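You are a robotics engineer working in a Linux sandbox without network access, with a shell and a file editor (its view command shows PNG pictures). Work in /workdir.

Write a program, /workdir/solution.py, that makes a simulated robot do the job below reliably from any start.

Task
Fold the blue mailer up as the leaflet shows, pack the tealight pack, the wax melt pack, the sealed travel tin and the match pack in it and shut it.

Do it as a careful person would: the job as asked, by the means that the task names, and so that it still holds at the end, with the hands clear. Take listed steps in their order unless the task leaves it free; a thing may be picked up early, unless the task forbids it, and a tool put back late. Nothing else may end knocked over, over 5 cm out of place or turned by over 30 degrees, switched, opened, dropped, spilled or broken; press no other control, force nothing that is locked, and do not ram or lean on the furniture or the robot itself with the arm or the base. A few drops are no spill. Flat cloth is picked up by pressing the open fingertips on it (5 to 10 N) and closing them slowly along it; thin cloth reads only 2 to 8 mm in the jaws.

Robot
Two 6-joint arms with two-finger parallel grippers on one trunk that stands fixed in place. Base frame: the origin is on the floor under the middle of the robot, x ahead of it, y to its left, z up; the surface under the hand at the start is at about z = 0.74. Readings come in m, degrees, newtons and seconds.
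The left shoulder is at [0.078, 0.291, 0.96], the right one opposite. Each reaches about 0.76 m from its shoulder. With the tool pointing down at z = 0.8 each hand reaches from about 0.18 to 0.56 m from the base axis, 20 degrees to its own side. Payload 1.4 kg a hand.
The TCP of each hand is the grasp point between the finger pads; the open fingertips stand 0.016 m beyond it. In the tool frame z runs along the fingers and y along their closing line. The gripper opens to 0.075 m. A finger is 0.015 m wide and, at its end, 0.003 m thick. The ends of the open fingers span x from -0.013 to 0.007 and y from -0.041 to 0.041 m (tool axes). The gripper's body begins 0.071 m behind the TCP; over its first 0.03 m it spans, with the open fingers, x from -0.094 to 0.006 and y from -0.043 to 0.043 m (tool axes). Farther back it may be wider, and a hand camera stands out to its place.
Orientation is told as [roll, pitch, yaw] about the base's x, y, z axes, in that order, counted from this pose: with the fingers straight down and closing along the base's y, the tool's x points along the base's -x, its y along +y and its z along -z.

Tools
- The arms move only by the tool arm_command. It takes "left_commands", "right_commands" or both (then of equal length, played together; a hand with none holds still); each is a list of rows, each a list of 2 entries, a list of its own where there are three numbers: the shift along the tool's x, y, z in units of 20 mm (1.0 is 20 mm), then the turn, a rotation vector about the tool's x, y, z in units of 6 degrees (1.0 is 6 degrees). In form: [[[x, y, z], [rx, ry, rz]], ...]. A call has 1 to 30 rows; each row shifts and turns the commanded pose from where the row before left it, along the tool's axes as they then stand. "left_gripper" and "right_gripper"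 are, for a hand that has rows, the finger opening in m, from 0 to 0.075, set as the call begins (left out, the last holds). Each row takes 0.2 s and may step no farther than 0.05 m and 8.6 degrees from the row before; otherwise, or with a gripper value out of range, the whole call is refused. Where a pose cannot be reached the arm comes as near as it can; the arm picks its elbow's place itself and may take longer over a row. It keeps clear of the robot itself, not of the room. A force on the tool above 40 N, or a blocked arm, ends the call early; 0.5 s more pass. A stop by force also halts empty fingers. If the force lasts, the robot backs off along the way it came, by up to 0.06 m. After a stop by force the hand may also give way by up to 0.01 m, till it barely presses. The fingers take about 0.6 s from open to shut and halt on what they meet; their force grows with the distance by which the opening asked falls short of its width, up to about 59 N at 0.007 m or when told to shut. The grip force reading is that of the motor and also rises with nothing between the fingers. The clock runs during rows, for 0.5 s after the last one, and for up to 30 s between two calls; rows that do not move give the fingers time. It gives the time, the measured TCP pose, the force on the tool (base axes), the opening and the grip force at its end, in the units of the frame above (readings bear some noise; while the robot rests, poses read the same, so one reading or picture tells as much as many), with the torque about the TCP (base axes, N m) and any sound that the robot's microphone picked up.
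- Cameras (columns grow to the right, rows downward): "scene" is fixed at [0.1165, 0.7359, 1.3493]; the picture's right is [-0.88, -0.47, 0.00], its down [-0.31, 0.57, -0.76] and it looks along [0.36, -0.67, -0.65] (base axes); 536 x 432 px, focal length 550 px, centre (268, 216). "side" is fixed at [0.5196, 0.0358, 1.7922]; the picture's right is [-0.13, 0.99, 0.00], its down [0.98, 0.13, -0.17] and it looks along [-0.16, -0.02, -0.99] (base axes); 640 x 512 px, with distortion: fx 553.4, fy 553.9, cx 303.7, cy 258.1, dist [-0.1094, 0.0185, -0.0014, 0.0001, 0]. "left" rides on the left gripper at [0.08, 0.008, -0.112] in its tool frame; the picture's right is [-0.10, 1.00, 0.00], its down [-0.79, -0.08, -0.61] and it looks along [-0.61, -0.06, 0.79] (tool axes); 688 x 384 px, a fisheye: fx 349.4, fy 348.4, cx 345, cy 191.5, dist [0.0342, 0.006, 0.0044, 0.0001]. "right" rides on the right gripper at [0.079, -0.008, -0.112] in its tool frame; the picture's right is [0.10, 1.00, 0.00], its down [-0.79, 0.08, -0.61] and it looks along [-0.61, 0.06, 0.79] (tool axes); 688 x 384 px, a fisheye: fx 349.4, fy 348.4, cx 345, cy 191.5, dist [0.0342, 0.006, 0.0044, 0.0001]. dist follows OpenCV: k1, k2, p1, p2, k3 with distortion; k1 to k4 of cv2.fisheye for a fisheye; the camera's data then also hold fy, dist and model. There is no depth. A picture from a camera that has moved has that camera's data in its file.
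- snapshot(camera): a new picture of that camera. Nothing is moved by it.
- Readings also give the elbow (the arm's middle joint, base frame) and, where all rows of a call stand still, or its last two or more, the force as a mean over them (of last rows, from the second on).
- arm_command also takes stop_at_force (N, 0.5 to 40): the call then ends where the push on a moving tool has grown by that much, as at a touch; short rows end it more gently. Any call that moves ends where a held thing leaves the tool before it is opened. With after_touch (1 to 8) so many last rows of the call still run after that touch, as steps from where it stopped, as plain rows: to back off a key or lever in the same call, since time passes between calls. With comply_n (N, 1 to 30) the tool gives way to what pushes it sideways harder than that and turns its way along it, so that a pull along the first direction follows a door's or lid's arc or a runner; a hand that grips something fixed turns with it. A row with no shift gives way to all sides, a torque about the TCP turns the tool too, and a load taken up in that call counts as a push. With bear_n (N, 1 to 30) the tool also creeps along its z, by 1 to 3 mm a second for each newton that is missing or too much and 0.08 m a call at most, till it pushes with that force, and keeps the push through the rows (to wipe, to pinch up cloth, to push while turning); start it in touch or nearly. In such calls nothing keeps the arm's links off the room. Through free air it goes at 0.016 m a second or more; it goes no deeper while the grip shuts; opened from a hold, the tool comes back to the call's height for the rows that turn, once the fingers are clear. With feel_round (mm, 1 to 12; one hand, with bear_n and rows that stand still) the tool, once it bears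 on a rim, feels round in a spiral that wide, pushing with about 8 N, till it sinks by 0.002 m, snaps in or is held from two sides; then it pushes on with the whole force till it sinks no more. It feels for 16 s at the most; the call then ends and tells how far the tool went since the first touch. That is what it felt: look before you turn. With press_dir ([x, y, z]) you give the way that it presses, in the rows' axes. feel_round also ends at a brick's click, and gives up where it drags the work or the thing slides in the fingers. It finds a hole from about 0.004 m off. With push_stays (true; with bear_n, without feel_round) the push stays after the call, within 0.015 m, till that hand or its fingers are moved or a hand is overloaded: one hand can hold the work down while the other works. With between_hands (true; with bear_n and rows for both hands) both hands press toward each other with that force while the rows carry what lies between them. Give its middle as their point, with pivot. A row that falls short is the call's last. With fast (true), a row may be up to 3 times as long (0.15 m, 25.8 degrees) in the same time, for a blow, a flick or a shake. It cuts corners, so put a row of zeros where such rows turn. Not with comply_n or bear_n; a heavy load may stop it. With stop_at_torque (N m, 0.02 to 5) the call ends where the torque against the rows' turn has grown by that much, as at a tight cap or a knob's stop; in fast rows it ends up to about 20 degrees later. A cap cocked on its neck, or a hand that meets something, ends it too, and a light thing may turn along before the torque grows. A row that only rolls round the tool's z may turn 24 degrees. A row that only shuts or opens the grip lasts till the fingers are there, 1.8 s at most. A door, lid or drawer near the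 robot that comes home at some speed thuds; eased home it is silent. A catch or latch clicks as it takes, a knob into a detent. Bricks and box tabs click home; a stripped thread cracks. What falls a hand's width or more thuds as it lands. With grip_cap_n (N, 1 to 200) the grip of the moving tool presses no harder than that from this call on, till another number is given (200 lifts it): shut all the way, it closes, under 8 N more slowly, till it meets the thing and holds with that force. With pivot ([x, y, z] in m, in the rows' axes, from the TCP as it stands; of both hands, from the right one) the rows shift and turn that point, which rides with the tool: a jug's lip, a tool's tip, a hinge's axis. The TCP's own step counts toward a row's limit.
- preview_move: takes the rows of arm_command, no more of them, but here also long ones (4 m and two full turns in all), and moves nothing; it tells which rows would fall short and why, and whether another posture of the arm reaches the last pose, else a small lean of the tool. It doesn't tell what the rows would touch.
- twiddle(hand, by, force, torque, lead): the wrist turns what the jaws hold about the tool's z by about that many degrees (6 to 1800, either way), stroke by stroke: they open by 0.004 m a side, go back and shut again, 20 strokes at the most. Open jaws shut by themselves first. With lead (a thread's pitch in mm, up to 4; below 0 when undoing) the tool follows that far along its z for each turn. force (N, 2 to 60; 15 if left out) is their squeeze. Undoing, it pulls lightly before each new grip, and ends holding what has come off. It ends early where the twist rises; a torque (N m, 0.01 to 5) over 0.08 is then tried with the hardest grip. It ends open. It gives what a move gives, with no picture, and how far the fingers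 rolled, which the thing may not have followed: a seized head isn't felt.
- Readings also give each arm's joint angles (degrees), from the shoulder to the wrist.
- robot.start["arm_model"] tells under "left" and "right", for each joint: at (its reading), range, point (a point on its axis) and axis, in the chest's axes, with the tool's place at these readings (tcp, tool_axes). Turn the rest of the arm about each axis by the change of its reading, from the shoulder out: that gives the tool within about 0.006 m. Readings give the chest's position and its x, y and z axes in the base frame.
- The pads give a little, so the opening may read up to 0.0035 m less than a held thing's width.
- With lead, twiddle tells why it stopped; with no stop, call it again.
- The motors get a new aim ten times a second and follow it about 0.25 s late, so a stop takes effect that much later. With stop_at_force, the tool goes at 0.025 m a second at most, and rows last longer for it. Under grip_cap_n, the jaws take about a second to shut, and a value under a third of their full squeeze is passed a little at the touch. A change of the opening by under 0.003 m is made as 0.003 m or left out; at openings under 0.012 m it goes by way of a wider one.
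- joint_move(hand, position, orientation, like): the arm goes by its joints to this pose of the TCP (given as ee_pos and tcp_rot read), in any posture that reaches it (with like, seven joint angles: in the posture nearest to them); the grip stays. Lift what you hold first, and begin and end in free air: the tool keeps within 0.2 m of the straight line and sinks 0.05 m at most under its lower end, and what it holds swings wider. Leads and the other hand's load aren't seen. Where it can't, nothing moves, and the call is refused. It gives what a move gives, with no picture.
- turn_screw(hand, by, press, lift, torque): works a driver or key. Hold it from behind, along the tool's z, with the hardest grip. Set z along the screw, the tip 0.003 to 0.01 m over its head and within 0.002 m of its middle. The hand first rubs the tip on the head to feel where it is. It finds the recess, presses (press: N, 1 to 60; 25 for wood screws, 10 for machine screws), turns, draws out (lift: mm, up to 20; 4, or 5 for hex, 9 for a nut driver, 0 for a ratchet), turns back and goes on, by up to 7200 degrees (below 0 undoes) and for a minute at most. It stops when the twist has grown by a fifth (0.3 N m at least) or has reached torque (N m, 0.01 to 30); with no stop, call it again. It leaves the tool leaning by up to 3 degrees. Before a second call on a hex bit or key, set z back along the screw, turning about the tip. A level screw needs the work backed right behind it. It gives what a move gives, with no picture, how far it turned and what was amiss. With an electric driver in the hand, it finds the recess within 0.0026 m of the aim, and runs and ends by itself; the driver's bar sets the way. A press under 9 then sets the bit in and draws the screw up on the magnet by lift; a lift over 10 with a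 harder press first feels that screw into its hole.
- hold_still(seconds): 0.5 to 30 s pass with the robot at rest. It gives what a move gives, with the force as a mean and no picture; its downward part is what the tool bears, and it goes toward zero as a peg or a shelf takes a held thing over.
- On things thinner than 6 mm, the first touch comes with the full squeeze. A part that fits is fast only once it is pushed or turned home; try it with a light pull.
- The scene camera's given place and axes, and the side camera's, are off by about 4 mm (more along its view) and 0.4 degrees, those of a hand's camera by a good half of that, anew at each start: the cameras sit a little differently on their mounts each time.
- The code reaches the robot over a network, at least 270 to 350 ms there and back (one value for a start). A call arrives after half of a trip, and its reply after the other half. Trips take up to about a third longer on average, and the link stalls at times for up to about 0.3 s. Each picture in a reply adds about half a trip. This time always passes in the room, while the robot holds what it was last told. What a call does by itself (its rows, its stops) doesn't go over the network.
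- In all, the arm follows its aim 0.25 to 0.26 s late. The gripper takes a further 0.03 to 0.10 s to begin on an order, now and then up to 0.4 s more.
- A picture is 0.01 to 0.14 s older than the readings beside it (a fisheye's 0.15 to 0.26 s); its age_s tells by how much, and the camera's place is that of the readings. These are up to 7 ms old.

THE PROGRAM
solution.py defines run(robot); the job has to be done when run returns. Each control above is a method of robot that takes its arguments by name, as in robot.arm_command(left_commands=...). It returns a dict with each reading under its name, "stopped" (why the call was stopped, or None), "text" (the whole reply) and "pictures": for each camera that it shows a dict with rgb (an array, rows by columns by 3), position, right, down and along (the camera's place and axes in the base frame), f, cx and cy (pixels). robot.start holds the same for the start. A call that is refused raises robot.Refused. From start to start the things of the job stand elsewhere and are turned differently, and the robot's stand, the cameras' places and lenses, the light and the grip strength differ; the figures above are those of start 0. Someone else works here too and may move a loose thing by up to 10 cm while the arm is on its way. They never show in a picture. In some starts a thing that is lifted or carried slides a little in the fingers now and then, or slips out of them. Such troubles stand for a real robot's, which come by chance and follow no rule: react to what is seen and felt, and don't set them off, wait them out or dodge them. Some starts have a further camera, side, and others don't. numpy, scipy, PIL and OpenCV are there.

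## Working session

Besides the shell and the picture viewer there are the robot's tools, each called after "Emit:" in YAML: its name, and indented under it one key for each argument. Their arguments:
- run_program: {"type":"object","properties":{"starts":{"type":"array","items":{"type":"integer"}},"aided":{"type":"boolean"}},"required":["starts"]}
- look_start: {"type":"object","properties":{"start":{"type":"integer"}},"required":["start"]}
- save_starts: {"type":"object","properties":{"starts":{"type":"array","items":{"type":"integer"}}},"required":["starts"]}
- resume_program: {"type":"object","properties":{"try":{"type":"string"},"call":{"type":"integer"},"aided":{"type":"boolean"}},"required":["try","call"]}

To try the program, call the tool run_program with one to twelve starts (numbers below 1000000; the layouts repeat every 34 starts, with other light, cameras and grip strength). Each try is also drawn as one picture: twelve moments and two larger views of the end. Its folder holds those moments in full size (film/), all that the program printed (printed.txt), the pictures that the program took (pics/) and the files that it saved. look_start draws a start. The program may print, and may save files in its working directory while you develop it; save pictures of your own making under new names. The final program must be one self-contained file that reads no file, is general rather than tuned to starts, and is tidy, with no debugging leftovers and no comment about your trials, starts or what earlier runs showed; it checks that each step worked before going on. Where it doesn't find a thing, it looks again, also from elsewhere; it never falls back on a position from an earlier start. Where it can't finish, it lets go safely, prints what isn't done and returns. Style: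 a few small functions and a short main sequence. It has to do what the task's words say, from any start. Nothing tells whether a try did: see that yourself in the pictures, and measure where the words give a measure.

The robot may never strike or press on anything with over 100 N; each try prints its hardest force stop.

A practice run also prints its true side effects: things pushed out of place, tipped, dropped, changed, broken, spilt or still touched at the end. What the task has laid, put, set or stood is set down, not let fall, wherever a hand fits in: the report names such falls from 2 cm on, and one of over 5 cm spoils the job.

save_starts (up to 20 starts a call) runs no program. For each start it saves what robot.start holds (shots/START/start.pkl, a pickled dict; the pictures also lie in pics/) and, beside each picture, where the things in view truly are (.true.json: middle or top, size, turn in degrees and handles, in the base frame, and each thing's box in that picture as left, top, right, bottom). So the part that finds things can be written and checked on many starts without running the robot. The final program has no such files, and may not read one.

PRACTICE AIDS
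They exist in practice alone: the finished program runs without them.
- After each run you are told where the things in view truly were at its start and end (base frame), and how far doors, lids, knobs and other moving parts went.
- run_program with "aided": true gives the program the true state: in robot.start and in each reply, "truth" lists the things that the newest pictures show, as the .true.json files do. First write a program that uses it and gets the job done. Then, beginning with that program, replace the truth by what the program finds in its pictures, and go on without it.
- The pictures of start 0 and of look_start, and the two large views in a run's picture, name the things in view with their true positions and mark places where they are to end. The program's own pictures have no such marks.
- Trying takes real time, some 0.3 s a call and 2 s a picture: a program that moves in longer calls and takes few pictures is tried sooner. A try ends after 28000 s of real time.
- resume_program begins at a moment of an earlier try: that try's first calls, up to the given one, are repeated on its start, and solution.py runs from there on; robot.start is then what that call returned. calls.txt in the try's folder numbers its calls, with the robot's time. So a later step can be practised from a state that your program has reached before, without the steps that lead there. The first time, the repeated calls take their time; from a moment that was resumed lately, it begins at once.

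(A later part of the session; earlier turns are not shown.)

```bash
cd /workdir; cat src/fold.py src/main.py src/pack.py src/dev.py
```

```text
from rig import *

X, Y, Z = np.eye(3)
SIGN = {'L': -1, 'R': 1}
OTHER = {'L': 'R', 'R': 'L'}
PARK = {'L': pose([0.28, 0.33, 0.93], DOWN), 'R': pose([0.28, -0.33, 0.93], DOWN)}
TIP = np.array([0.001, 0.0, 0.0153])
TRAVEL = dict(step=0.035, deg=8)
HAND_BOXES = np.array([((-28, -45, -4), (8, 45, 17)), ((-50, -53, -28), (8, 53, -4)), ((-72, -60, -50), (8, 60, -28)),
                       ((-94, -66, -200), (8, 66, -50)), ((0, -20, -138), (102, 20, -105))]) / 1000


def aim(spin=0, out=0, back=0):
    """A hand's axes in the mailer's frame: fingers down and closing along x, camera in front;
    then spun about z, and its body leant toward +y (back) and +x (out)."""
    return turn(Y, out) @ turn(X, -back) @ turn(Z, spin) @ np.array([[0, -1, 0], [-1, 0, 0], [0, 0, -1.0]])


def raised(T, mm):
    return pose(mm / 1000 * Z) @ T


class Arc:
    """The way of a fingertip that rides at a point of a panel while a crease turns."""

    def __init__(self, job, crease, point, axes, panel=None, pad=0, **bent):
        self.job, self.crease, self.point, self.axes, self.pad = job, crease, point, axes, pad
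        self.panel, self.bent = panel or crease, bent

    def at(self, angle):
        return self.job.on_panel(self.panel, self.point, **self.bent, **{self.crease: angle})

    def spoke(self, angle):
        return (self.at(angle) - self.at(angle + 180)) / 2

    def spot(self, angle, across=0.0, along=0.0, shift=(0, 0, 0)):
        force = across * unit(self.spoke(angle + 90)) - along * unit(self.spoke(angle))
        axes = self.axes(angle) if callable(self.axes) else self.axes
        return self.job.spot(self.at(angle) + shift, axes, self.pad, force)

    def felt(self, near):
        """The angle at which the fingertip stands, and how hard it turns the panel."""
        tip, force = self.job.feel(self.job.worker, self.pad)
        d = tip - self.at(near) + self.spoke(near)
        angle = near + np.degrees(np.arctan2(d @ self.spoke(near + 90), d @ self.spoke(near)))
        return angle, force @ unit(self.spoke(angle + 90))


class Job:
    """Two-handed work in the mailer's frame (mm), which may be mirrored in x."""

    def __init__(self, rig):
        self.rig, self.belief, self.holding, self.braced = rig, rig.belief, None, False
        self.items, self.room, self.carried = {}, None, None
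        self.rolled, self.latched, self.packed, self.folded = set(), set(), set(), set()
        self.sides('R')

    def sides(self, worker, mirror=None):
        self.worker, self.helper, self.mirror = worker, OTHER[worker], mirror or SIGN[worker]

    def frame(self):
        return self.belief.place() @ np.diag([self.mirror, 1, 1, 1])

    def name(self, panel):
        """The panel's full name; of a pair, the one on the +x side."""
        return panel if panel in PANELS else panel + 'LR'[self.mirror > 0]

    def angle(self, panel):
        return self.belief.angles()[self.name(panel)]

    def expect(self, spread=3.0, **angles):
        for panel, angle in angles.items():
            self.belief.reset(self.name(panel), angle, spread)

    def doubt(self, spread, *panels):
        for panel in panels:
            self.belief.loosen(self.name(panel), spread)

    def on_panel(self, panel, point, **bent):
        angles = {**self.belief.angles(), **{self.name(k): v for k, v in bent.items()}}
        flip = np.array([self.mirror, 1, 1])
        return flip * apply(panel_pose(self.name(panel), angles), flip * point / 1000) * 1000

    def tip(self, pad):
        """A point of the fingertips in the tool's frame: pad is its offset along the closing line, or (toward the camera, that)."""
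        x, y = pad if isinstance(pad, tuple) else (0, pad)
        return TIP + np.array([x, self.mirror * y, 0]) / 1000

    def spot(self, point, axes, pad=0, force=(0, 0, 0)):
        """Pose, force and contact point of a hand whose fingertip is at point."""
        M = self.frame()
        P, R = apply(M, np.divide(point, 1000)), M[:3, :3] @ axes @ np.diag([1, self.mirror, 1])
        return pose(P - R @ self.tip(pad), R), M[:3, :3] @ force, P

    def feel(self, side, pad=0):
        """A fingertip's place and push."""
        hand, back = self.rig.hands[side], np.linalg.inv(self.frame())
        return apply(back @ hand.true(), self.tip(pad)) * 1000, back[:3, :3] @ hand.push()

    def lag(self, spot):
        """How far the working hand has stayed from a spot."""
        return apart(self.rig.hands[self.worker].true(), spot[0])[0] * 1000

    def help(self, spots, grip=None, **options):
        self.rig.move(**{self.helper: spots}, grip=None if grip is None else {self.helper: grip}, **options)

    def work(self, spots, grip=None, **options):
        """Moves the working hand, while a holding hand takes up its push."""
        paths = {self.worker: spots}
        if self.holding:
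            T, press, P = self.holding
            if self.braced:
                paths[self.helper] = [(T, press, P, -force, point) for _, force, point in spots]
            else:
                extra = [0.5 * F * (1, 1, 0) + max(0, np.linalg.norm([*F[:2], max(F[2], 0)]) + 0.6 * min(F[2], 0)) * Z for _, F, _ in spots]
                paths[self.helper] = [(T, press - more, P) for more in extra]
        self.rig.move(**paths, grip=None if grip is None else {self.worker: grip}, **options)

    def hover(self, point, axes, grip):
        """Brings the helping hand to a point by the mailer, and follows if a look shows that to have moved."""
        for _ in range(3):
            goal = self.spot(point, axes)
            self.help([goal], grip=grip, **TRAVEL)
            self.look(0.006)
            if apart(goal[0], self.spot(point, axes)[0])[0] < 0.018:
                return

    def hold(self, point, axes, press=7, above=70):
        """Pins the mailer to the table with the helping hand's closed fingertips."""
        p = np.array([*point, 4.0])
        self.hover(p + above * Z, axes, 0)
        self.holding = self.spot(p, axes, force=-press * Z)
        self.help([self.spot(p + 10 * Z, axes), self.spot(p, axes), self.holding], step=0.012)

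    def pinch(self, point, axes, above=60):
        """Takes the upright front wall from above with the helping hand."""
        self.hover(np.add(point, above * Z), axes, 40)
        self.holding = self.spot(point, axes)
        self.help([self.holding], step=0.015)
        self.help([self.holding], grip=0, wait=3)
        self.expect(front=90)

    def bear(self, press):
        """Presses the pinched mailer down."""
        T, _, P = self.holding
        self.holding = T, -press * Z, P
        self.help([T, self.holding], step=0.012)

    def heel(self, degrees):
        """Lifts the pinched mailer's +x side, about the far end of its other side flap."""
        M, foot, R = self.frame(), -0.2 * X, turn(Y, -degrees)
        self.help([self.holding[0], M @ pose(foot - R @ foot, R) @ np.linalg.inv(M) @ self.holding[0]], step=0.012)

    def let_go(self, above=70, grip=None):
        T, self.holding, self.braced = self.holding[0], None, False
        if grip:
            self.help([T], step=0.012)
            self.help([T], grip=grip, wait=2)
        self.help([T, raised(T, above)], step=0.015)

    def sweep(self, arc, start, end, across, along=0.0, stride=20, limit=26):
        """Turns a panel along an arc, pushing as hard as it proves to need."""
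        aimed = reached = start
        for _ in range(int((end - start) / stride) + 14):
            goal = min(end, aimed + stride, reached + stride + 5)
            self.work([arc.spot(a, across, along) for a in np.linspace(aimed, goal, 2 + int(abs(goal - aimed) / 15))[1:]], step=0.008)
            aimed = goal
            reached, felt = arc.felt(aimed)
            self.expect(**{arc.crease: reached})
            if aimed == end and (reached > end - 1.5 or across == limit):
                break
            across = min(limit, max(felt, across + 0.2 * np.radians(aimed - reached) * np.linalg.norm(arc.spoke(aimed))))
        if reached < end - 16:
            raise Failed('the %s does not fold' % arc.crease)

    def look(self, moved=0.003, cameras=('left', 'right', 'scene')):
        """Corrects the belief by pictures, and seeks farther if the mailer is not where it was thought to be."""
        views = [self.rig.view(camera) for camera in cameras]
        for hand in NAME.values():
            self.belief.loosen(hand, [0] * 6 + [0.001] * 3 + [0.003] * 3)
        belief, fits = self.belief, []
        before = belief.x, belief.cov
        for spread in (moved, 0.035, 0.015):
            belief.x, belief.cov = before[0].copy(), before[1].copy()
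            if len(fits) == 2:
                place = find_mailer([view(belief.x) for _, view in views], belief.angles())
                belief.reset('place', belief.get('place') if place is None else place, 0.001)
            belief.loosen('place', (spread, spread, min(8 * spread, 0.2)))
            matched = belief.update(views)
            fits.append((belief.agreement(views) - 0.03 * len(fits), belief.x, belief.cov))
            if not moved or (matched > 60 and fits[-1][0] > 0.88):
                break
        agreement, belief.x, belief.cov = max(fits, key=lambda fit: fit[0])
        if agreement < 0.7:
            raise Failed('the mailer does not look as it should')
        return views

    def clearances(self, poses):
        """How far an open hand keeps from the standing parts of the mailer, at each of the poses."""
        rim = carried(self.belief.frames()[RIM_PANEL], RIM_POINT)
        points = np.vstack([rim, (rim + [rim[RIM_PANEL == k].mean(0) for k in RIM_PANEL]) / 2])
        points = points[points[:, 2] > TABLE + 0.015]
        local = np.array([apply(np.linalg.inv(T), points) for T in poses])[:, :, None]
        return np.linalg.norm(local - np.clip(local, HAND_BOXES[:, 0], HAND_BOXES[:, 1]), axis=3).min((1, 2), initial=1.0)

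    def way_round(self, side, T):
        """A hand's way to T through free air, which swings out to its own side or goes over the top where the mailer stands in between."""
        def wide(A):
            return pose(-SIGN[side] * max(0, 0.28 + SIGN[side] * A[1, 3]) * Y) @ A

        def high(A):
            return pose(max(0, 1.02 - A[2, 3]) * Z) @ A

        def cost(way):
            poses = [blend(A, B, s) for A, B in zip([start] + way, way) for s in np.linspace(0, 1, 2 + int(apart(A, B)[0] / 0.015))]
            return np.sum(np.maximum(0, 0.04 - self.clearances(poses)) ** 2) + 2e-4 * len(way)
        start = self.rig.hands[side].true()
        ways = [[T], [wide(start), T], [wide(T), T], [wide(start), wide(T), T]]
        if self.rig.hands[side].reaches(high(start)) and self.rig.hands[side].reaches(high(T)):
            ways.append([high(start), high(T), T])
        return min(ways, key=cost)

    def fly(self, goals, grip=None):
        self.rig.move(**{side: self.way_round(side, T) for side, T in goals.items()}, grip=None if grip is None else dict.fromkeys(goals, grip), **TRAVEL)

    def park(self, sides='LR'):
        self.fly({side: PARK[side] for side in sides})

    def withdraw(self):
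        """Lets go of everything, draws both hands back along their fingers and parks them."""
        self.holding, self.braced, self.carried = None, False, None
        busy = [side for side in (self.worker, self.helper) if apart(self.rig.hands[side].read(), PARK[side])[0] > 0.06]
        for side in busy:
            hand = self.rig.hands[side]
            T = hand.read()
            back = T @ pose(-0.07 * Z)
            for path, options in (([T], {}), ([T], dict(grip={side: hand.opening() + 18}, grip_cap_n=200)), ([back, raised(back, 60)], {})):
                with suppress(Failed):
                    self.rig.send({side: path}, step=0.012, wait=2, **options)
        for side in (self.worker, self.helper):
            with suppress(Failed):
                self.park(side)
            self.rig.jump(side, PARK[side])
from lid import *

STEPS = survey, lay_out, raise_back, raise_front, fold_ears, fold_sides, pack_items, fold_flaps, shut_lid


def regain(job, before):
    """After a mishap: finds the mailer anew, with the folds in doubt that were being worked on."""
    job.expect(0.05, base=0)
    for name, angle in list(job.belief.angles().items())[1:]:
        job.belief.loosen(name, 25 if abs(angle - before[name]) > 4 and name[-1] not in job.latched else 3)
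    job.doubt(0 if job.latched else 6, 'back', 'lid')
    job.look(0.015, ('left', 'right', *job.rig.fixed))


def attempt(job, step, tries=4):
    """Does a step, and begins it anew where it has failed."""
    before = job.belief.angles()
    for k in range(tries):
        job.rig.mishaps = k
        try:
            if k and job.room:
                regain(job, before)
            return step(job)
        except (Failed, job.rig.robot.Refused):
            with suppress(Failed):
                put_back(job)
            job.withdraw()
            if k == tries - 1:
                raise


def run(robot):
    job = Job(Rig(robot))
    for k, step in enumerate(STEPS):
        try:
            attempt(job, step)
        except (Failed, robot.Refused) as why:
            print('Stopped: %s. Not done: %s.' % (why, ', '.join(s.__name__.replace('_', ' ') for s in STEPS[k:])))
            return
from sides import *

BERTHS = {'tealight pack': (31, 30, -15), 'wax melt pack': (33, -19, 4), TIN: (44, 26, -15), 'match pack': (42, -23, 4)}
ENTRY = aim(90, 0, -20)


def in_mailer(job, name):
    """Whether the hand's camera shows the item's colour on the mailer's floor."""
    pic = job.rig.view(NAME[SIDE[name]])[1](job.belief.x)
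    floor = np.array([(x, y, 15) for x in range(-76, 77, 4) for y in range(-52, 57, 4)]) / 1000
    return sample(item_mask(pic['rgb'], name), project(pic, apply(job.belief.place(), floor))[None]).sum() > 20


def gate(job, height):
    return job.spot((175, -35, height), aim(90, 0, -12))


def lower_into_mailer(job, name):
    """Lowers the held item near the middle with the hand leant away from the lid, then takes it to its berth."""
    x, y, lean = BERTHS[name]
    for _ in range(3):
        job.work([job.spot((x - 14, y * 0.4, 85), ENTRY)])
        job.look(0.006, (NAME[job.worker], 'scene'))
        job.work([job.spot((x - 14, y * 0.4, 36), ENTRY)], step=0.012)
        if job.feel(job.worker)[0][2] < 46:
            floor = 6 + ITEMS[name][1] / 2 * np.sin(np.radians(abs(lean)))
            job.work([job.spot((x, y, floor + 22), aim(90, 0, lean))], step=0.008)
            berth = job.spot((x, y, floor), aim(90, 0, lean))[0]
            set_down(job, name, berth)
            ease_grip(job, name, berth)
            job.work([job.spot((x, y, floor + 22), aim(90, 0, lean)), job.spot((x, y * 0.4, 45), ENTRY), job.spot((x, y * 0.4, 85), ENTRY)], step=0.012)
            return
        x -= 8
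    raise Failed('the %s catches on a wall' % name)


def pack_item(job, name):
    if pick(job, name, upright=True) is None:
        put_aside(job, name, work_space(job))
        return False
    job.work([raised(job.rig.hands[job.worker].true(), 40)])
    job.fly({job.worker: gate(job, 45)[0]})
    job.work([gate(job, 85)])
    if holds(job, name):
        lower_into_mailer(job, name)
    job.rig.send({}, grip={job.worker: 75}, wait=2, grip_cap_n=200)
    done = in_mailer(job, name)
    job.work([gate(job, 85)], **TRAVEL)
    if not done:
        seek_items(job, [name])
    return done


def pack_items(job):
    face_robot(job)
    for name in ITEMS:
        job.sides(SIDE[name])
        for _ in range(4):
            if name not in job.packed:
                job.park(job.helper)
                if pack_item(job, name):
                    job.packed.add(name)
                    job.items[name] = job.belief.get('place')
        if name not in job.packed:
            raise Failed('the %s does not get into the mailer' % name)
    job.park()
    job.look(0.008)
from main import *
import pickle, time, sys, traceback, glob
np.set_printoptions(precision=4, suppress=True, linewidth=200)
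SHORT = {'front wall': 'front', 'back wall': 'back', 'lid': 'lid', 'tuck flap': 'tuck'}
for _s, _n in (('L', 'left'), ('R', 'right')):
    for _k, _v in {'front ear': 'fear', 'back ear': 'bear', 'outer wall': 'outer', 'wall top': 'top', 'inner wall': 'inner', 'lid wing': 'wing'}.items():
        SHORT[_n + ' ' + _k] = _v + _s
class DEV:
    n = 0; calls = 0; truth = {}; fresh = {}; seen = {}; job = None; file = None; matched = 0; stop = None; resume = None; start = None; peeks = (); experiment = None; call = None; retry = False; cams = ('scene',)
def caller():
    f, o = sys._getframe(1), []
    while f:
        n = f.f_code.co_name
        if n not in ('work', 'help', 'move', 'send', 'play', 'run', 'dev_run', 'go', '<listcomp>', '<lambda>', 'view', 'arm_command', 'snapshot', 'look', 'joint_move', 'odd') and not n.startswith('dev_'):
            o.append(n)
        f = f.f_back
        if len(o) == 2 or f is None or f.f_code.co_name == 'dev_run': break
    return '/'.join(o[::-1])
def log(*a):
    print('%6.1f c%d' % (DEV.job.rig.last['clock'] if DEV.job else 0, DEV.calls), *a, file=DEV.file, flush=True)
class Spy:
    def __init__(s, robot): s.robot, s.start, s.Refused = robot, robot.start, robot.Refused
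    def odd(s, r):
        DEV.calls += 1
        odd = [l for l in r['text'].split('\n') if not l.startswith(('clock', 'left_', 'right_', 'chest', 'stopped')) and 'joints allow' not in l and 'stops so far' not in l]
        if odd or r['stopped']: log('!!', caller(), r['stopped'] or '', *odd)
        return r
    def arm_command(s, **k): return s.odd(s.robot.arm_command(**k))
    def joint_move(s, **k): log('joint_move'); return s.odd(s.robot.joint_move(**k))
    def hold_still(s, **k): return s.odd(s.robot.hold_still(**k))
    def snapshot(s, camera):
        r = s.robot.snapshot(camera=camera); DEV.n += 1; DEV.calls += 1
        now = {t['name']: t for t in r.get('truth') or []}; DEV.truth.update(now); DEV.fresh.update(now)
        pic, rig = r['pictures'][camera], DEV.job.rig
        hand = next((h for h in rig.hands.values() if h.name == camera), None)
        p = hand.view(pic)(rig.belief.x) if hand else pic
        pickle.dump(dict(tag=caller(), cam=camera, pic=dict(p, rgb=cv2.imencode('.png', pic['rgb'][..., ::-1], [cv2.IMWRITE_PNG_COMPRESSION, 1])[1]), raw={k: v for k, v in pic.items() if k != 'rgb'},
                         q=hand and hand.bent(camera_pose(pic) @ np.linalg.inv(hand.mount)), truth=r.get('truth'), true={h: H.true() for h, H in rig.hands.items()},
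                         w={h: H.reading('grip_width') for h, H in rig.hands.items()}, x=rig.belief.x.copy(), cov=rig.belief.cov.copy(), clock=rig.last['clock']), open('log_%03d.pkl' % DEV.n, 'wb'))
        return r
def true_angles(T): return {SHORT[k[12:]]: t['now'] for k, t in T.items() if k[12:] in SHORT and 'now' in t}
def versus(job, everything=False):
    B, T = job.belief, DEV.fresh; DEV.fresh = {}; A, p = true_angles(T), B.get('place')
    o = 'at %.0f %.0f %.0f' % (p[0] * 1000, p[1] * 1000, np.degrees(p[2]))
    if 'blue mailer' in T:
        m = T['blue mailer']; o += ' err %.0f %.0f %.0f' % (*(p[:2] - m['centre'][:2]) * 1000, (np.degrees(p[2]) - m['yaw'] + 180) % 360 - 180) + (' TILT%s' % m['tilt'] if m['tilt'] > 1 else '')
    for f, v in B.angles().items():
        t = A.get(f, v)
        if (f in A or everything > 1) and ((abs(t - v) > 4 and everything != 1) or abs(t - DEV.seen.get(f, 0)) > 2.5 or (everything > 1 and abs(t) > 2)):
            o += ' %s=%.0f(%s)' % (f, v, '%.0f' % t if f in A else '?'); DEV.seen[f] = t
    return o
def wrap(owner, name, after):
    plain = owner[name] if isinstance(owner, dict) else getattr(owner, name)
    def dev_hook(*a, **k):
        t = time.process_time(); r = plain(*a, **k); after(r, time.process_time() - t, *a, **k); return r
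    if isinstance(owner, dict): owner[name] = dev_hook
    else: setattr(owner, name, dev_hook)
def dev_update(r, t, B, views, *a):
    DEV.matched = r
    if caller().split('/')[-1] in ('calibrate', 'seek_mailer'): log('#%d' % DEV.n, caller(), 'n%d ag%.2f' % (r, B.agreement(views)), versus(DEV.job))
def dev_look(r, t, job, *a, **k): log('#%d LOOK' % DEV.n, caller(), 'n%d ag%.2f' % (DEV.matched, job.belief.agreement(r)), versus(job), '%.1fs' % t)
def dev_move(r, t, rig, **k):
    job, o = DEV.job, ''
    for h in 'LR':
        if h in k:
            p, F = job.feel(h); g = k[h][-1] if isinstance(k[h], list) else k[h]; g = g[0] if isinstance(g, tuple) else g
            e = np.linalg.inv(job.frame())[:3, :3] @ (apply(rig.hands[h].true(), TIP) - apply(g, TIP)) * 1000
            o += ' | %s %.0f %.0f %.0f e %.0f %.0f %.0f F %.1f %.1f %.1f w%.1f' % (h, *p, *e, *F, rig.hands[h].opening())
    log(' ', caller(), o); save_state(job, None)
    if caller().split('/')[-1] in DEV.peeks: peek(job, cams=DEV.cams)
def dev_note(r, t, job, views, names, *a):
    o = ''
    for n in names:
        T = DEV.fresh.get(n); p = job.items.get(n)
        o += ' | %s ' % n[:6] + ('%.0f %.0f %.0f' % (p[0] * 1000, p[1] * 1000, np.degrees(p[2])) if n in r else 'unseen')
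        if T: o += ' err %.0f %.0f %.0f' % (*(p[:2] - T['centre'][:2]) * 1000, (np.degrees(p[2]) - T['yaw'] + 90) % 180 - 90) if n in r else ' (in view at %s)' % T['centre']
    DEV.fresh = {}; log('#%d ITEM' % DEV.n, caller(), o)
def dev_felt(r, t, arc, near):
    if arc.axes is not None: log('    felt %s %.0f>%.1f T%.1f' % (arc.crease, near, *r))
def dev_wedge(r, t, job): log('    wedge lid %.0f tuck %.0f' % r)
wrap(globals(), 'felt_lid', dev_wedge)
def dev_pause(r, t, rig, s):
    if 'pause' in DEV.peeks: peek(DEV.job, 'paused', DEV.cams)
wrap(Rig, 'pause', dev_pause); wrap(Belief, 'update', dev_update); wrap(Job, 'look', dev_look); wrap(Rig, 'move', dev_move); wrap(globals(), 'note_items', dev_note); wrap(Arc, 'felt', dev_felt)
def dev_withdraw(job, plain=Job.withdraw):
    why = str(sys.exc_info()[1])[:70]; log('!! WITHDRAW', why); print('retry at %.0f c%d:' % (job.rig.last['clock'], DEV.calls), why); peek(job, 'failed', ('scene',)); plain(job)
Job.withdraw = dev_withdraw
def peek(job, tag='', cams=('scene', 'left', 'right')):
    for c in cams: job.rig.view(c)
    o = versus(job, 2 if tag in ('end', 'failed') else 1); log('#%d PEEK' % DEV.n, tag, o); return o
def save_state(job, k):
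    rig = job.rig
    S = dict(k=k, clock=rig.last['clock'], calls=DEV.calls, x=rig.belief.x, cov=rig.belief.cov, fixed=rig.fixed, job={a: b for a, b in job.__dict__.items() if a not in ('rig', 'belief', 'room')}, room=job.room and job.room.__dict__,
             ee=np.r_[rig.last['left_ee_pos'], rig.last['right_ee_pos']], H={h: (H.cmd, H.mount, H.shift, H.kin.__dict__) for h, H in rig.hands.items()})
    if k: pickle.dump(S, open('state_%s_c%d.pkl' % (k, DEV.calls), 'wb'))
    else:
        with open('states.pkl', 'ab') as f: pickle.dump(S, f)
def stream(f):
    with open(f, 'rb') as f:
        while f.peek(1): yield pickle.load(f)
def upgrade(x, cov):
    if len(x) < len(Belief().x):
        x, cov = np.insert(x, 3, 0), np.insert(np.insert(cov, 3, 0, 0), 3, 0, 1); cov[3, 3] = 0.0025
    return x, cov
def load_state(robot):
    ee = np.r_[robot.start['left_ee_pos'], robot.start['right_ee_pos']]
    files = glob.glob('/workdir/runs/%s*/%s' % (DEV.resume or '', 'states.pkl' if DEV.experiment else 'state_*_c*.pkl'))
    S = min((S for f in files for S in stream(f)), key=lambda S: abs(S['clock'] - robot.start['clock']) * 0.0002 + abs(ee - S['ee']).sum() if DEV.call is None else abs(S['calls'] - DEV.call))
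    rig = Rig.__new__(Rig); rig.robot, rig.last, rig.belief, rig.fixed, rig.clicks, rig.hands, rig.mishaps = robot, robot.start, Belief(), S['fixed'], 0, {}, 0
    rig.belief.x, rig.belief.cov = upgrade(S['x'], S['cov'])
    for h, (cmd, mount, shift, kin) in S['H'].items():
        H = rig.hands[h] = Hand.__new__(Hand); H.rig, H.name, H.cmd, H.mount, H.shift = rig, NAME[h], cmd, mount, shift
        H.kin = Kin.__new__(Kin); H.kin.__dict__.update(kin)
    job = Job(rig); job.__dict__.update(S['job']); job.room = Room.__new__(Room); job.room.__dict__.update(S['room']); DEV.calls = S['calls']
    print('resumed', S['k'], S['calls'], 'clock', S['clock'], robot.start['clock'], 'ee off %.4f' % abs(ee - S['ee']).max())
    return job, S['k'] and [s.__name__ for s in STEPS].index(S['k'])
def dev_run(robot):
    DEV.file = open('log.txt', 'w'); robot = Spy(robot)
    job, first = load_state(robot) if robot.start['clock'] > 1 else (Job(Rig(robot)), 0)
    DEV.job = job; steps = [DEV.experiment] if DEV.experiment else STEPS[first:]
    for step in steps:
        if step in STEPS[1:]: save_state(job, step.__name__)
        log('=====', step.__name__)
        try:
            attempt(job, step) if DEV.retry else step(job)
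        except (Failed, robot.Refused) as why:
            log('FAILED', why); print('FAILED in', step.__name__, 'at', job.rig.last['clock'], str(why)[:90]); peek(job, 'failed'); return
        except Exception:
            print(traceback.format_exc()[-900:]); log(traceback.format_exc()); return
        if step.__name__ == DEV.stop: break
    if step in STEPS[:-1]: save_state(job, STEPS[STEPS.index(step) + 1].__name__)
    print('END', job.rig.last['clock']); peek(job, 'end')
run = dev_run
```

```bash
cd /workdir; cat src/walls.py src/sides.py
```

```text
from turn import *


def crack_lid(job, push):
    """Lifts the flat lid by a finger's friction on the tuck flap's edge, till its crease keeps a slight bend."""
    arc = Arc(job, 'lid', (0, 283, 1), aim(-90, 0, 14), panel='tuck', pad=14, tuck=6)
    edge = np.array([0, 283.0, 0])
    job.work([job.spot(edge + (0, 12, 50), arc.axes, arc.pad)], grip=28, **TRAVEL)
    job.hold((0, 100), aim(-90, -5, -12), 8.5)
    job.work([job.spot(edge + out * Y, arc.axes, arc.pad, (0, -inward, -down)) for out, inward, down in ((10, 0, 0), (9, 0, 4), (0, 1, 4), (0, push, 3))], step=0.008)
    job.work([arc.spot(a, min(a / 20, 1) * 1.2, push) for a in (6, 12, 18, 24, 30)], step=0.008, wait=1)
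    job.work([arc.spot(18, 1, push - 1), arc.spot(8, 0, push / 2), arc.spot(6), arc.spot(6, shift=(0, 25, 10))], step=0.008)
    job.let_go(30)
    job.expect(5, lid=7, tuck=2)
    job.look()


def lid_gapes(job):
    return job.on_panel('tuck', (0, 283, 0))[2] > 10


def from_behind(angle):
    return aim(-90, 0, np.interp(angle, (50, 100, 150), (62, 50, 35)))


def hold_base(job):
    if not job.holding:
        job.hold((0, -24), aim(-90, -5, -52), 9, above=30)


def swing_lid_up(job):
    """Slides the closed fingers in under the lid and swings it up, so that the back wall follows."""
    hold_base(job)
    bend = job.angle('lid')
    job.work([job.spot((0, y, z), aim(-90, 0, 45)) for y, z in ((313, 28), (293, 3), (273, 3), (265, 33))], grip=0, step=0.015)
    way = [(10, 'tuck', 271, 10), (30, 'tuck', 271, 15), (50, 'tuck', 268, 18), (62, 'lid', 215, 15), (72, 'lid', 170, 10)]
    job.work([Arc(job, 'back', (0, y, -2), aim(-90, 0, 50), panel, lid=bend + give, tuck=3).spot(a, 120 / (y - 59)) for a, panel, y, give in way], step=0.015)
    arc = Arc(job, 'back', (0, 160, -2), from_behind, 'lid', lid=bend + 9)
    job.sweep(arc, 72, 115, 1.5, stride=22)
    job.work([arc.spot(a) for a in (100, 80, 60, 40)], step=0.015)
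    job.expect(back=55)


def push_back_wall(job, end, limit):
    """Pushes the back wall over so far that it springs back to upright."""
    arc, behind = Arc(job, 'back', (0, 109, -2), from_behind), job.spot((0, 200, 70), aim(-90, 0, 45))
    if not job.holding:
        job.fly({job.worker: behind[0]}, 0)
        hold_base(job)
    start = min(job.angle('back') - 13, 65)
    job.work([arc.spot(start)], step=0.015)
    job.sweep(arc, start, end, 1.5, stride=18, limit=limit)
    job.rig.pause(6)
    job.work([arc.spot(a, max(0, (a - 100) / 10)) for a in (135, 120, 100, 85)] + [behind], step=0.015)
    job.let_go(30)
    job.help([job.spot((30, -190, 70), aim(-90, 0, -40))], **TRAVEL)
    job.expect(25, back=80)
    job.expect(8, lid=-2)
    job.expect(10, bearL=-22, bearR=-22)
    job.look(0.006)


def lid_side(job):
    """The hand on whose side the lid lies while the mailer stands sideways."""
    return 'L' if np.cos(job.room.sideways[2]) > 0 else 'R'


def raise_back(job):
    job.sides(lid_side(job), -SIGN[lid_side(job)])
    for push in (7, 9, 6, 11):
        if not lid_gapes(job):
            crack_lid(job, push)
    if not lid_gapes(job):
        raise Failed('the lid does not lift')
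    if job.angle('back') < 50:
        swing_lid_up(job)
    for end, limit in ((146, 20.5), (151, 23), (156, 26)):
        if job.angle('back') < 85:
            push_back_wall(job, end, limit)
    if job.angle('back') < 80:
        raise Failed('the back wall does not stand')


def tipped(job, degrees, depth):
    """A hand astride the tuck flap of the tipped mailer, with its fingertips that far down the flap."""
    return job.spot(job.on_panel('tuck', (0, 283 - depth, 1), base=degrees), turn(X, -degrees * 0.6) @ aim(-90, -40, 0))


def slip_under_front(job, rod):
    """Tips the mailer backward by its lid, lays the closed fingers under the front wall and lowers it onto them.
    The tipping finger creeps down the tuck flap, so that its friction keeps the mailer from sliding."""
    job.help([job.spot((0, 170, 260), aim(-90, -40, 10)), tipped(job, 0, -32)], grip=45, **TRAVEL)
    job.help([tipped(job, a, 14 + 0.6 * a) for a in (0, 10, 20, 30, 40)], step=0.015)
    job.work([job.spot((68, y, z), rod) for y, z in ((-149, 43), (-129, 3), (-92, 3))], grip=0, deg=8)
    job.help([tipped(job, a, 46 - 0.2 * a) for a in (30, 20, 10, 6)] + [tipped(job, 6, -32)], step=0.015)
    job.help([job.spot((-40, 40, 265), aim(-90, -35, 0)), job.spot((-50, 0, 200), aim(-105, -25, -5))], grip=0, **TRAVEL)
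    job.expect(5, base=7)
    job.doubt(3, 'front', 'lid')
    job.doubt(6, 'back')


def raise_front(job):
    job.sides(OTHER[lid_side(job)], -SIGN[lid_side(job)])
    rod = aim(-90, 0, -45)
    slip_under_front(job, rod)
    job.hold((-20, 22), aim(-105, -12, -6), 18, above=90)
    lifted = job.angle('front') + 3 * job.angle('base')
    job.expect(0.05, base=0)
    if lifted < 7:
        raise Failed('the finger is not under the front wall')
    arc = Arc(job, 'front', (68, -105, -2), lambda a: aim(-90, np.interp(a, (20, 80), (0, 16)), np.interp(a, (100, 150), (-45, -42))))
    job.sweep(arc, 20, 130, 5, stride=30)
    job.sweep(arc, 130, 147, 6, 2)
    job.work([arc.spot(a, max(0, (a - 100) / 10)) for a in (135, 120, 100, 85)] + [job.spot((60, -170, 70), rod)], step=0.015)
    job.let_go(90)
    job.expect(25, front=80)
    job.expect(8, fearL=-8, fearR=-8)
    job.look()
    if job.angle('front') < 60:
        raise Failed('the front wall does not stand')


def carry(job, goal):
    """Drags the pinched mailer to a new place."""
    T, _, P = job.holding
    way = route(job, goal)
    moves = [lying(place) @ np.linalg.inv(job.belief.place()) for place in way]
    job.holding = moves[-1] @ T, np.zeros(3), apply(moves[-1], P)
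    job.help([raised(move @ T, 8) for move in moves] + [job.holding], step=0.015)
    job.belief.reset('place', way[-1], (0.006, 0.006, 0.05))


def face_robot(job):
    """Sets the mailer in the middle with its front wall toward the robot, unless it stands so."""
    if (abs(route(job, NEARER)[-1] - job.belief.get('place')) < (0.015, 0.015, 0.05)).all():
        return
    job.park(job.worker)
    grasps = [((x, -58, 36 if job.packed else 25), aim(-90, out, back)) for x, out, back in ((-30, -20, 0), (-10, -8, 0), (-45, -30, 0), (-45, -30, 10), (0, 0, 0))]
    job.pinch(*next((g for g in grasps if job.rig.hands[job.helper].reaches(job.spot(*g)[0])), grasps[0]))
    carry(job, NEARER)
    job.let_go(60, grip=40)
    if not job.latched:
        job.expect(8, front=82)
    job.look()
from walls import *

GRASP = (-50, -58, 25), aim(-90, -30, 0)


def stand_by(job, side):
    s = 1 if side == job.worker else -1
    job.rig.move(**{side: job.spot((170 * s, -40, 110), aim(60 * s, 30 * s, 0))}, **TRAVEL)


def hand_over(job, worker):
    """Sets one hand to work, while the other holds the mailer down by its front wall."""
    if job.holding and job.worker == worker:
        return
    if job.holding:
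        job.let_go(70, grip=40)
    job.sides(worker)
    stand_by(job, worker)
    job.pinch(*GRASP)
    job.bear(10)


def back_ear_arc(job, knots, leans):
    return Arc(job, 'bear', (134, 74, -5), lambda a: aim(*(np.interp(a, knots, lean) for lean in leans)), back=86)


def fetch_back_ear(job):
    """Brings a back ear round to the front, with the hand laid low so that it keeps off the lid's wing."""
    arc = back_ear_arc(job, (-50, 10, 80), ((0, -10, -15), (53, 54, 54), (-20, -24, -30)))
    job.work([arc.spot(-50, shift=shift) for shift in ((45, 14, 35), (0, 10, 0))], grip=0, **TRAVEL)
    job.sweep(arc, -50, 108, 1.2, stride=60)
    job.work([arc.spot(a) for a in (80, 50)] + [arc.spot(35, shift=(55, 0, 45))])


def fold_ear(job, ear):
    if ear == 'fear':
        arc, start, end = Arc(job, ear, (132, -72, -5), aim(90, 32, 0)), -25, 158
    else:
        fetch_back_ear(job)
        arc, start, end = back_ear_arc(job, (35, 70, 110), ((105, 100, 92), (43, 38, 35), (-30, -28, -20))), 28, 170
    job.work([arc.spot(start, shift=(50, 0, 45)), arc.spot(start)], grip=0, **TRAVEL)
    job.sweep(arc, start, 145, 1.2, stride=60)
    job.work([arc.spot(end, 2.5)], step=0.008)
    job.rig.pause(2.5)
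    job.work([arc.spot(a) for a in (120, 90, 60)] + [arc.spot(60, shift=(45, 0, 50))], step=0.02)
    job.expect(42, **{ear: 85})
    job.doubt(6 if ear == 'bear' else 0, 'back')
    job.look()


def fold_ears(job):
    face_robot(job)
    for worker in (job.worker, job.helper):
        for ear in ('bear', 'fear'):
            for _ in range(2):
                if job.belief.angles()[ear + worker] < 55:
                    hand_over(job, worker)
                    fold_ear(job, ear)
            if job.belief.angles()[ear + worker] < 55:
                raise Failed('an ear does not stay in')


def by_wing(job, point, pad, push=0.0):
    return job.spot(point, turn(X, -10) @ aim(92, 56, 0), pad, -push * Y)


def right_back(job):
    """Stands the back wall upright, with a finger behind the lid's wing."""
    astride = job.on_panel('wing', (98, 165, 0))[1] + 35
    upright = job.on_panel('wing', (98, 140, -1), back=92)[1]
    job.work([by_wing(job, (x, astride, 80), -37.5) for x in (150, 98)], grip=75, **TRAVEL)
    job.work([by_wing(job, (98, 78, 80), -37.5), by_wing(job, (98, upright, 80), -37.5, 1.5)], step=0.008, wait=4)
    job.work([by_wing(job, (x, 85, 80), -37.5) for x in (98, 160)], step=0.015)
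    job.expect(4, back=86)
    job.doubt(4, 'lid')
    job.look()


def ease_wing(job):
    """Pushes the lid back by its wing till that is out of the side flap's way."""
    spare = 3 * job.rig.mishaps
    for y in (64, 76) if job.latched else (58,):
        if job.on_panel('wing', (108, 171, 2.5))[1] < 55 + spare:
            job.work([by_wing(job, (x, front, 112), 37.5) for x, front in ((165, 25), (108, 25), (108, 45))], grip=75, step=0.015)
            job.work([by_wing(job, (108, y + spare, 112), 37.5)], step=0.005, wait=3)
            job.work([by_wing(job, (x, 25, 112), 37.5) for x in (108, 165)], step=0.015)
            job.expect(3, back=89 if job.latched else 88)
            job.doubt(6 * len(job.latched), 'lid')
            job.look()


def side_spot(job, x, z, lean, pad=0, force=(0, 0)):
    return job.spot((x, -15, z), aim(0, lean, np.interp(lean, (0, 30, 45), (-28, -25, 0))), pad, (force[0], 0, force[1]))


def roll_side(job):
    """Lifts a side flap from below, and rolls it over the ears between the open jaws."""
    def under(outer, roll, reach, lean, pad, force):
        return side_spot(job, *job.on_panel('inner', (reach, 0, -2), outer=outer, top=roll, inner=roll)[::2], lean, pad, force)
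    job.work([side_spot(job, 265, 50, 45)], grip=0, **TRAVEL)
    job.heel(12)
    job.rig.move(**{job.worker: [side_spot(job, x, 10, 45) for x in (240, 185)]})
    job.bear(16)
    job.work([under(20, 4, 192, 45, 0, (-2, 1.5)), under(40, 7, 192, 45, 0, (-2, 1.5))], step=0.015)
    job.expect(8, outer=40, top=8, inner=7)
    job.look(0.005)
    stages = (55, 10, 194, 42, (-2, 1)), (80, 14, 194, 35, (-2, 0)), (90, 25, 192, 30, (-2, -1)), (90, 37, 190, 28, (-1, -2))
    way = [under(*stage, 23, force) for *stage, force in stages]
    job.work(way, grip=46, step=0.015)
    job.expect(8, outer=85, top=30, inner=30)
    if job.lag(way[-1]) > 24:
        raise Failed('a side flap does not roll over')


def raise_side(job):
    """Stands a side flap up again that has been rolled and has sprung back."""
    job.expect(8, top=42, inner=66)
    job.work([side_spot(job, 200, 90, 40, -31), side_spot(job, 160, 33, 40, -31)], grip=62, **TRAVEL)
    job.work([side_spot(job, *stage, -31, (-2, 0)) for stage in ((146, 32, 37), (124, 35, 33), (108, 42, 31), (96, 44, 30))], step=0.012)


def curl_side(job):
    """Takes the inner wall down inside the ears with one finger."""
    if apart(job.rig.hands[job.helper].true(), job.holding[0])[0] > 0.011:
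        job.look(0.01)
    job.work([side_spot(job, *stage, 23, (0, -3)) for stage in ((55, 63, 28), (53, 50, 15), (52, 38, 5), (52, 30, 0))], grip=46, step=0.008)
    job.expect(8, outer=90, top=68, inner=100)
    job.rolled.add(job.worker)


def latch_side(job):
    """Squeezes the double wall shut and pushes it down till its tabs click into the base. Tells whether they did."""
    clicks = job.rig.clicks
    job.work([side_spot(job, 79, 24, 0, 0, (0, -2))], grip=32, step=0.004)
    job.work([side_spot(job, 80, 14, 0, 0, (0, -4))], step=0.006)
    if job.lag(side_spot(job, 80, 14, 0)) > 20:
        raise Failed('the jaws do not get down over a side wall')
    job.work([side_spot(job, 88, 12, 0)], grip=0, wait=4)
    for opening, down in ((7, 18), (8, 18), (8, 22), (9, 22), (6, 26)):
        if job.rig.clicks < clicks + 2:
            job.work([side_spot(job, 90, 14, 0)], grip=14, wait=1)
            job.work([side_spot(job, 90, 14, 0)], grip=opening, wait=2)
            job.work([side_spot(job, 90, 12, 0, 0, (0, -down))], step=0.008, wait=1)
            job.work([side_spot(job, 90, 12, 0)], step=0.008)
    job.work([side_spot(job, 90, 12, 0)], grip=35, wait=2)
    job.work([side_spot(job, 90, 80, 0), side_spot(job, 120, 110, 10)])
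    return job.rig.clicks >= clicks + 2


def fold_sides(job):
    for worker in (job.worker, job.helper):
        if worker in job.latched:
            continue
        hand_over(job, worker)
        if not job.latched:
            carry(job, FACING)
            job.bear(10)
            job.look()
            right_back(job)
        if job.angle('outer') < 72 or job.angle('top') + job.angle('inner') < 150:
            ease_wing(job)
            raise_side(job) if worker in job.rolled else roll_side(job)
            curl_side(job)
        else:
            job.work([side_spot(job, 75, z, 0) for z in (90, 45)], grip=46, step=0.015)
        if not latch_side(job):
            raise Failed('a side wall does not click home')
        job.latched.add(worker)
        job.expect(1, outer=90, top=80, inner=99, fear=90, bear=90, front=90, back=89)
        job.look()
    if job.holding:
        carry(job, NEARER)
        job.let_go(70, grip=40)
        job.look()
```

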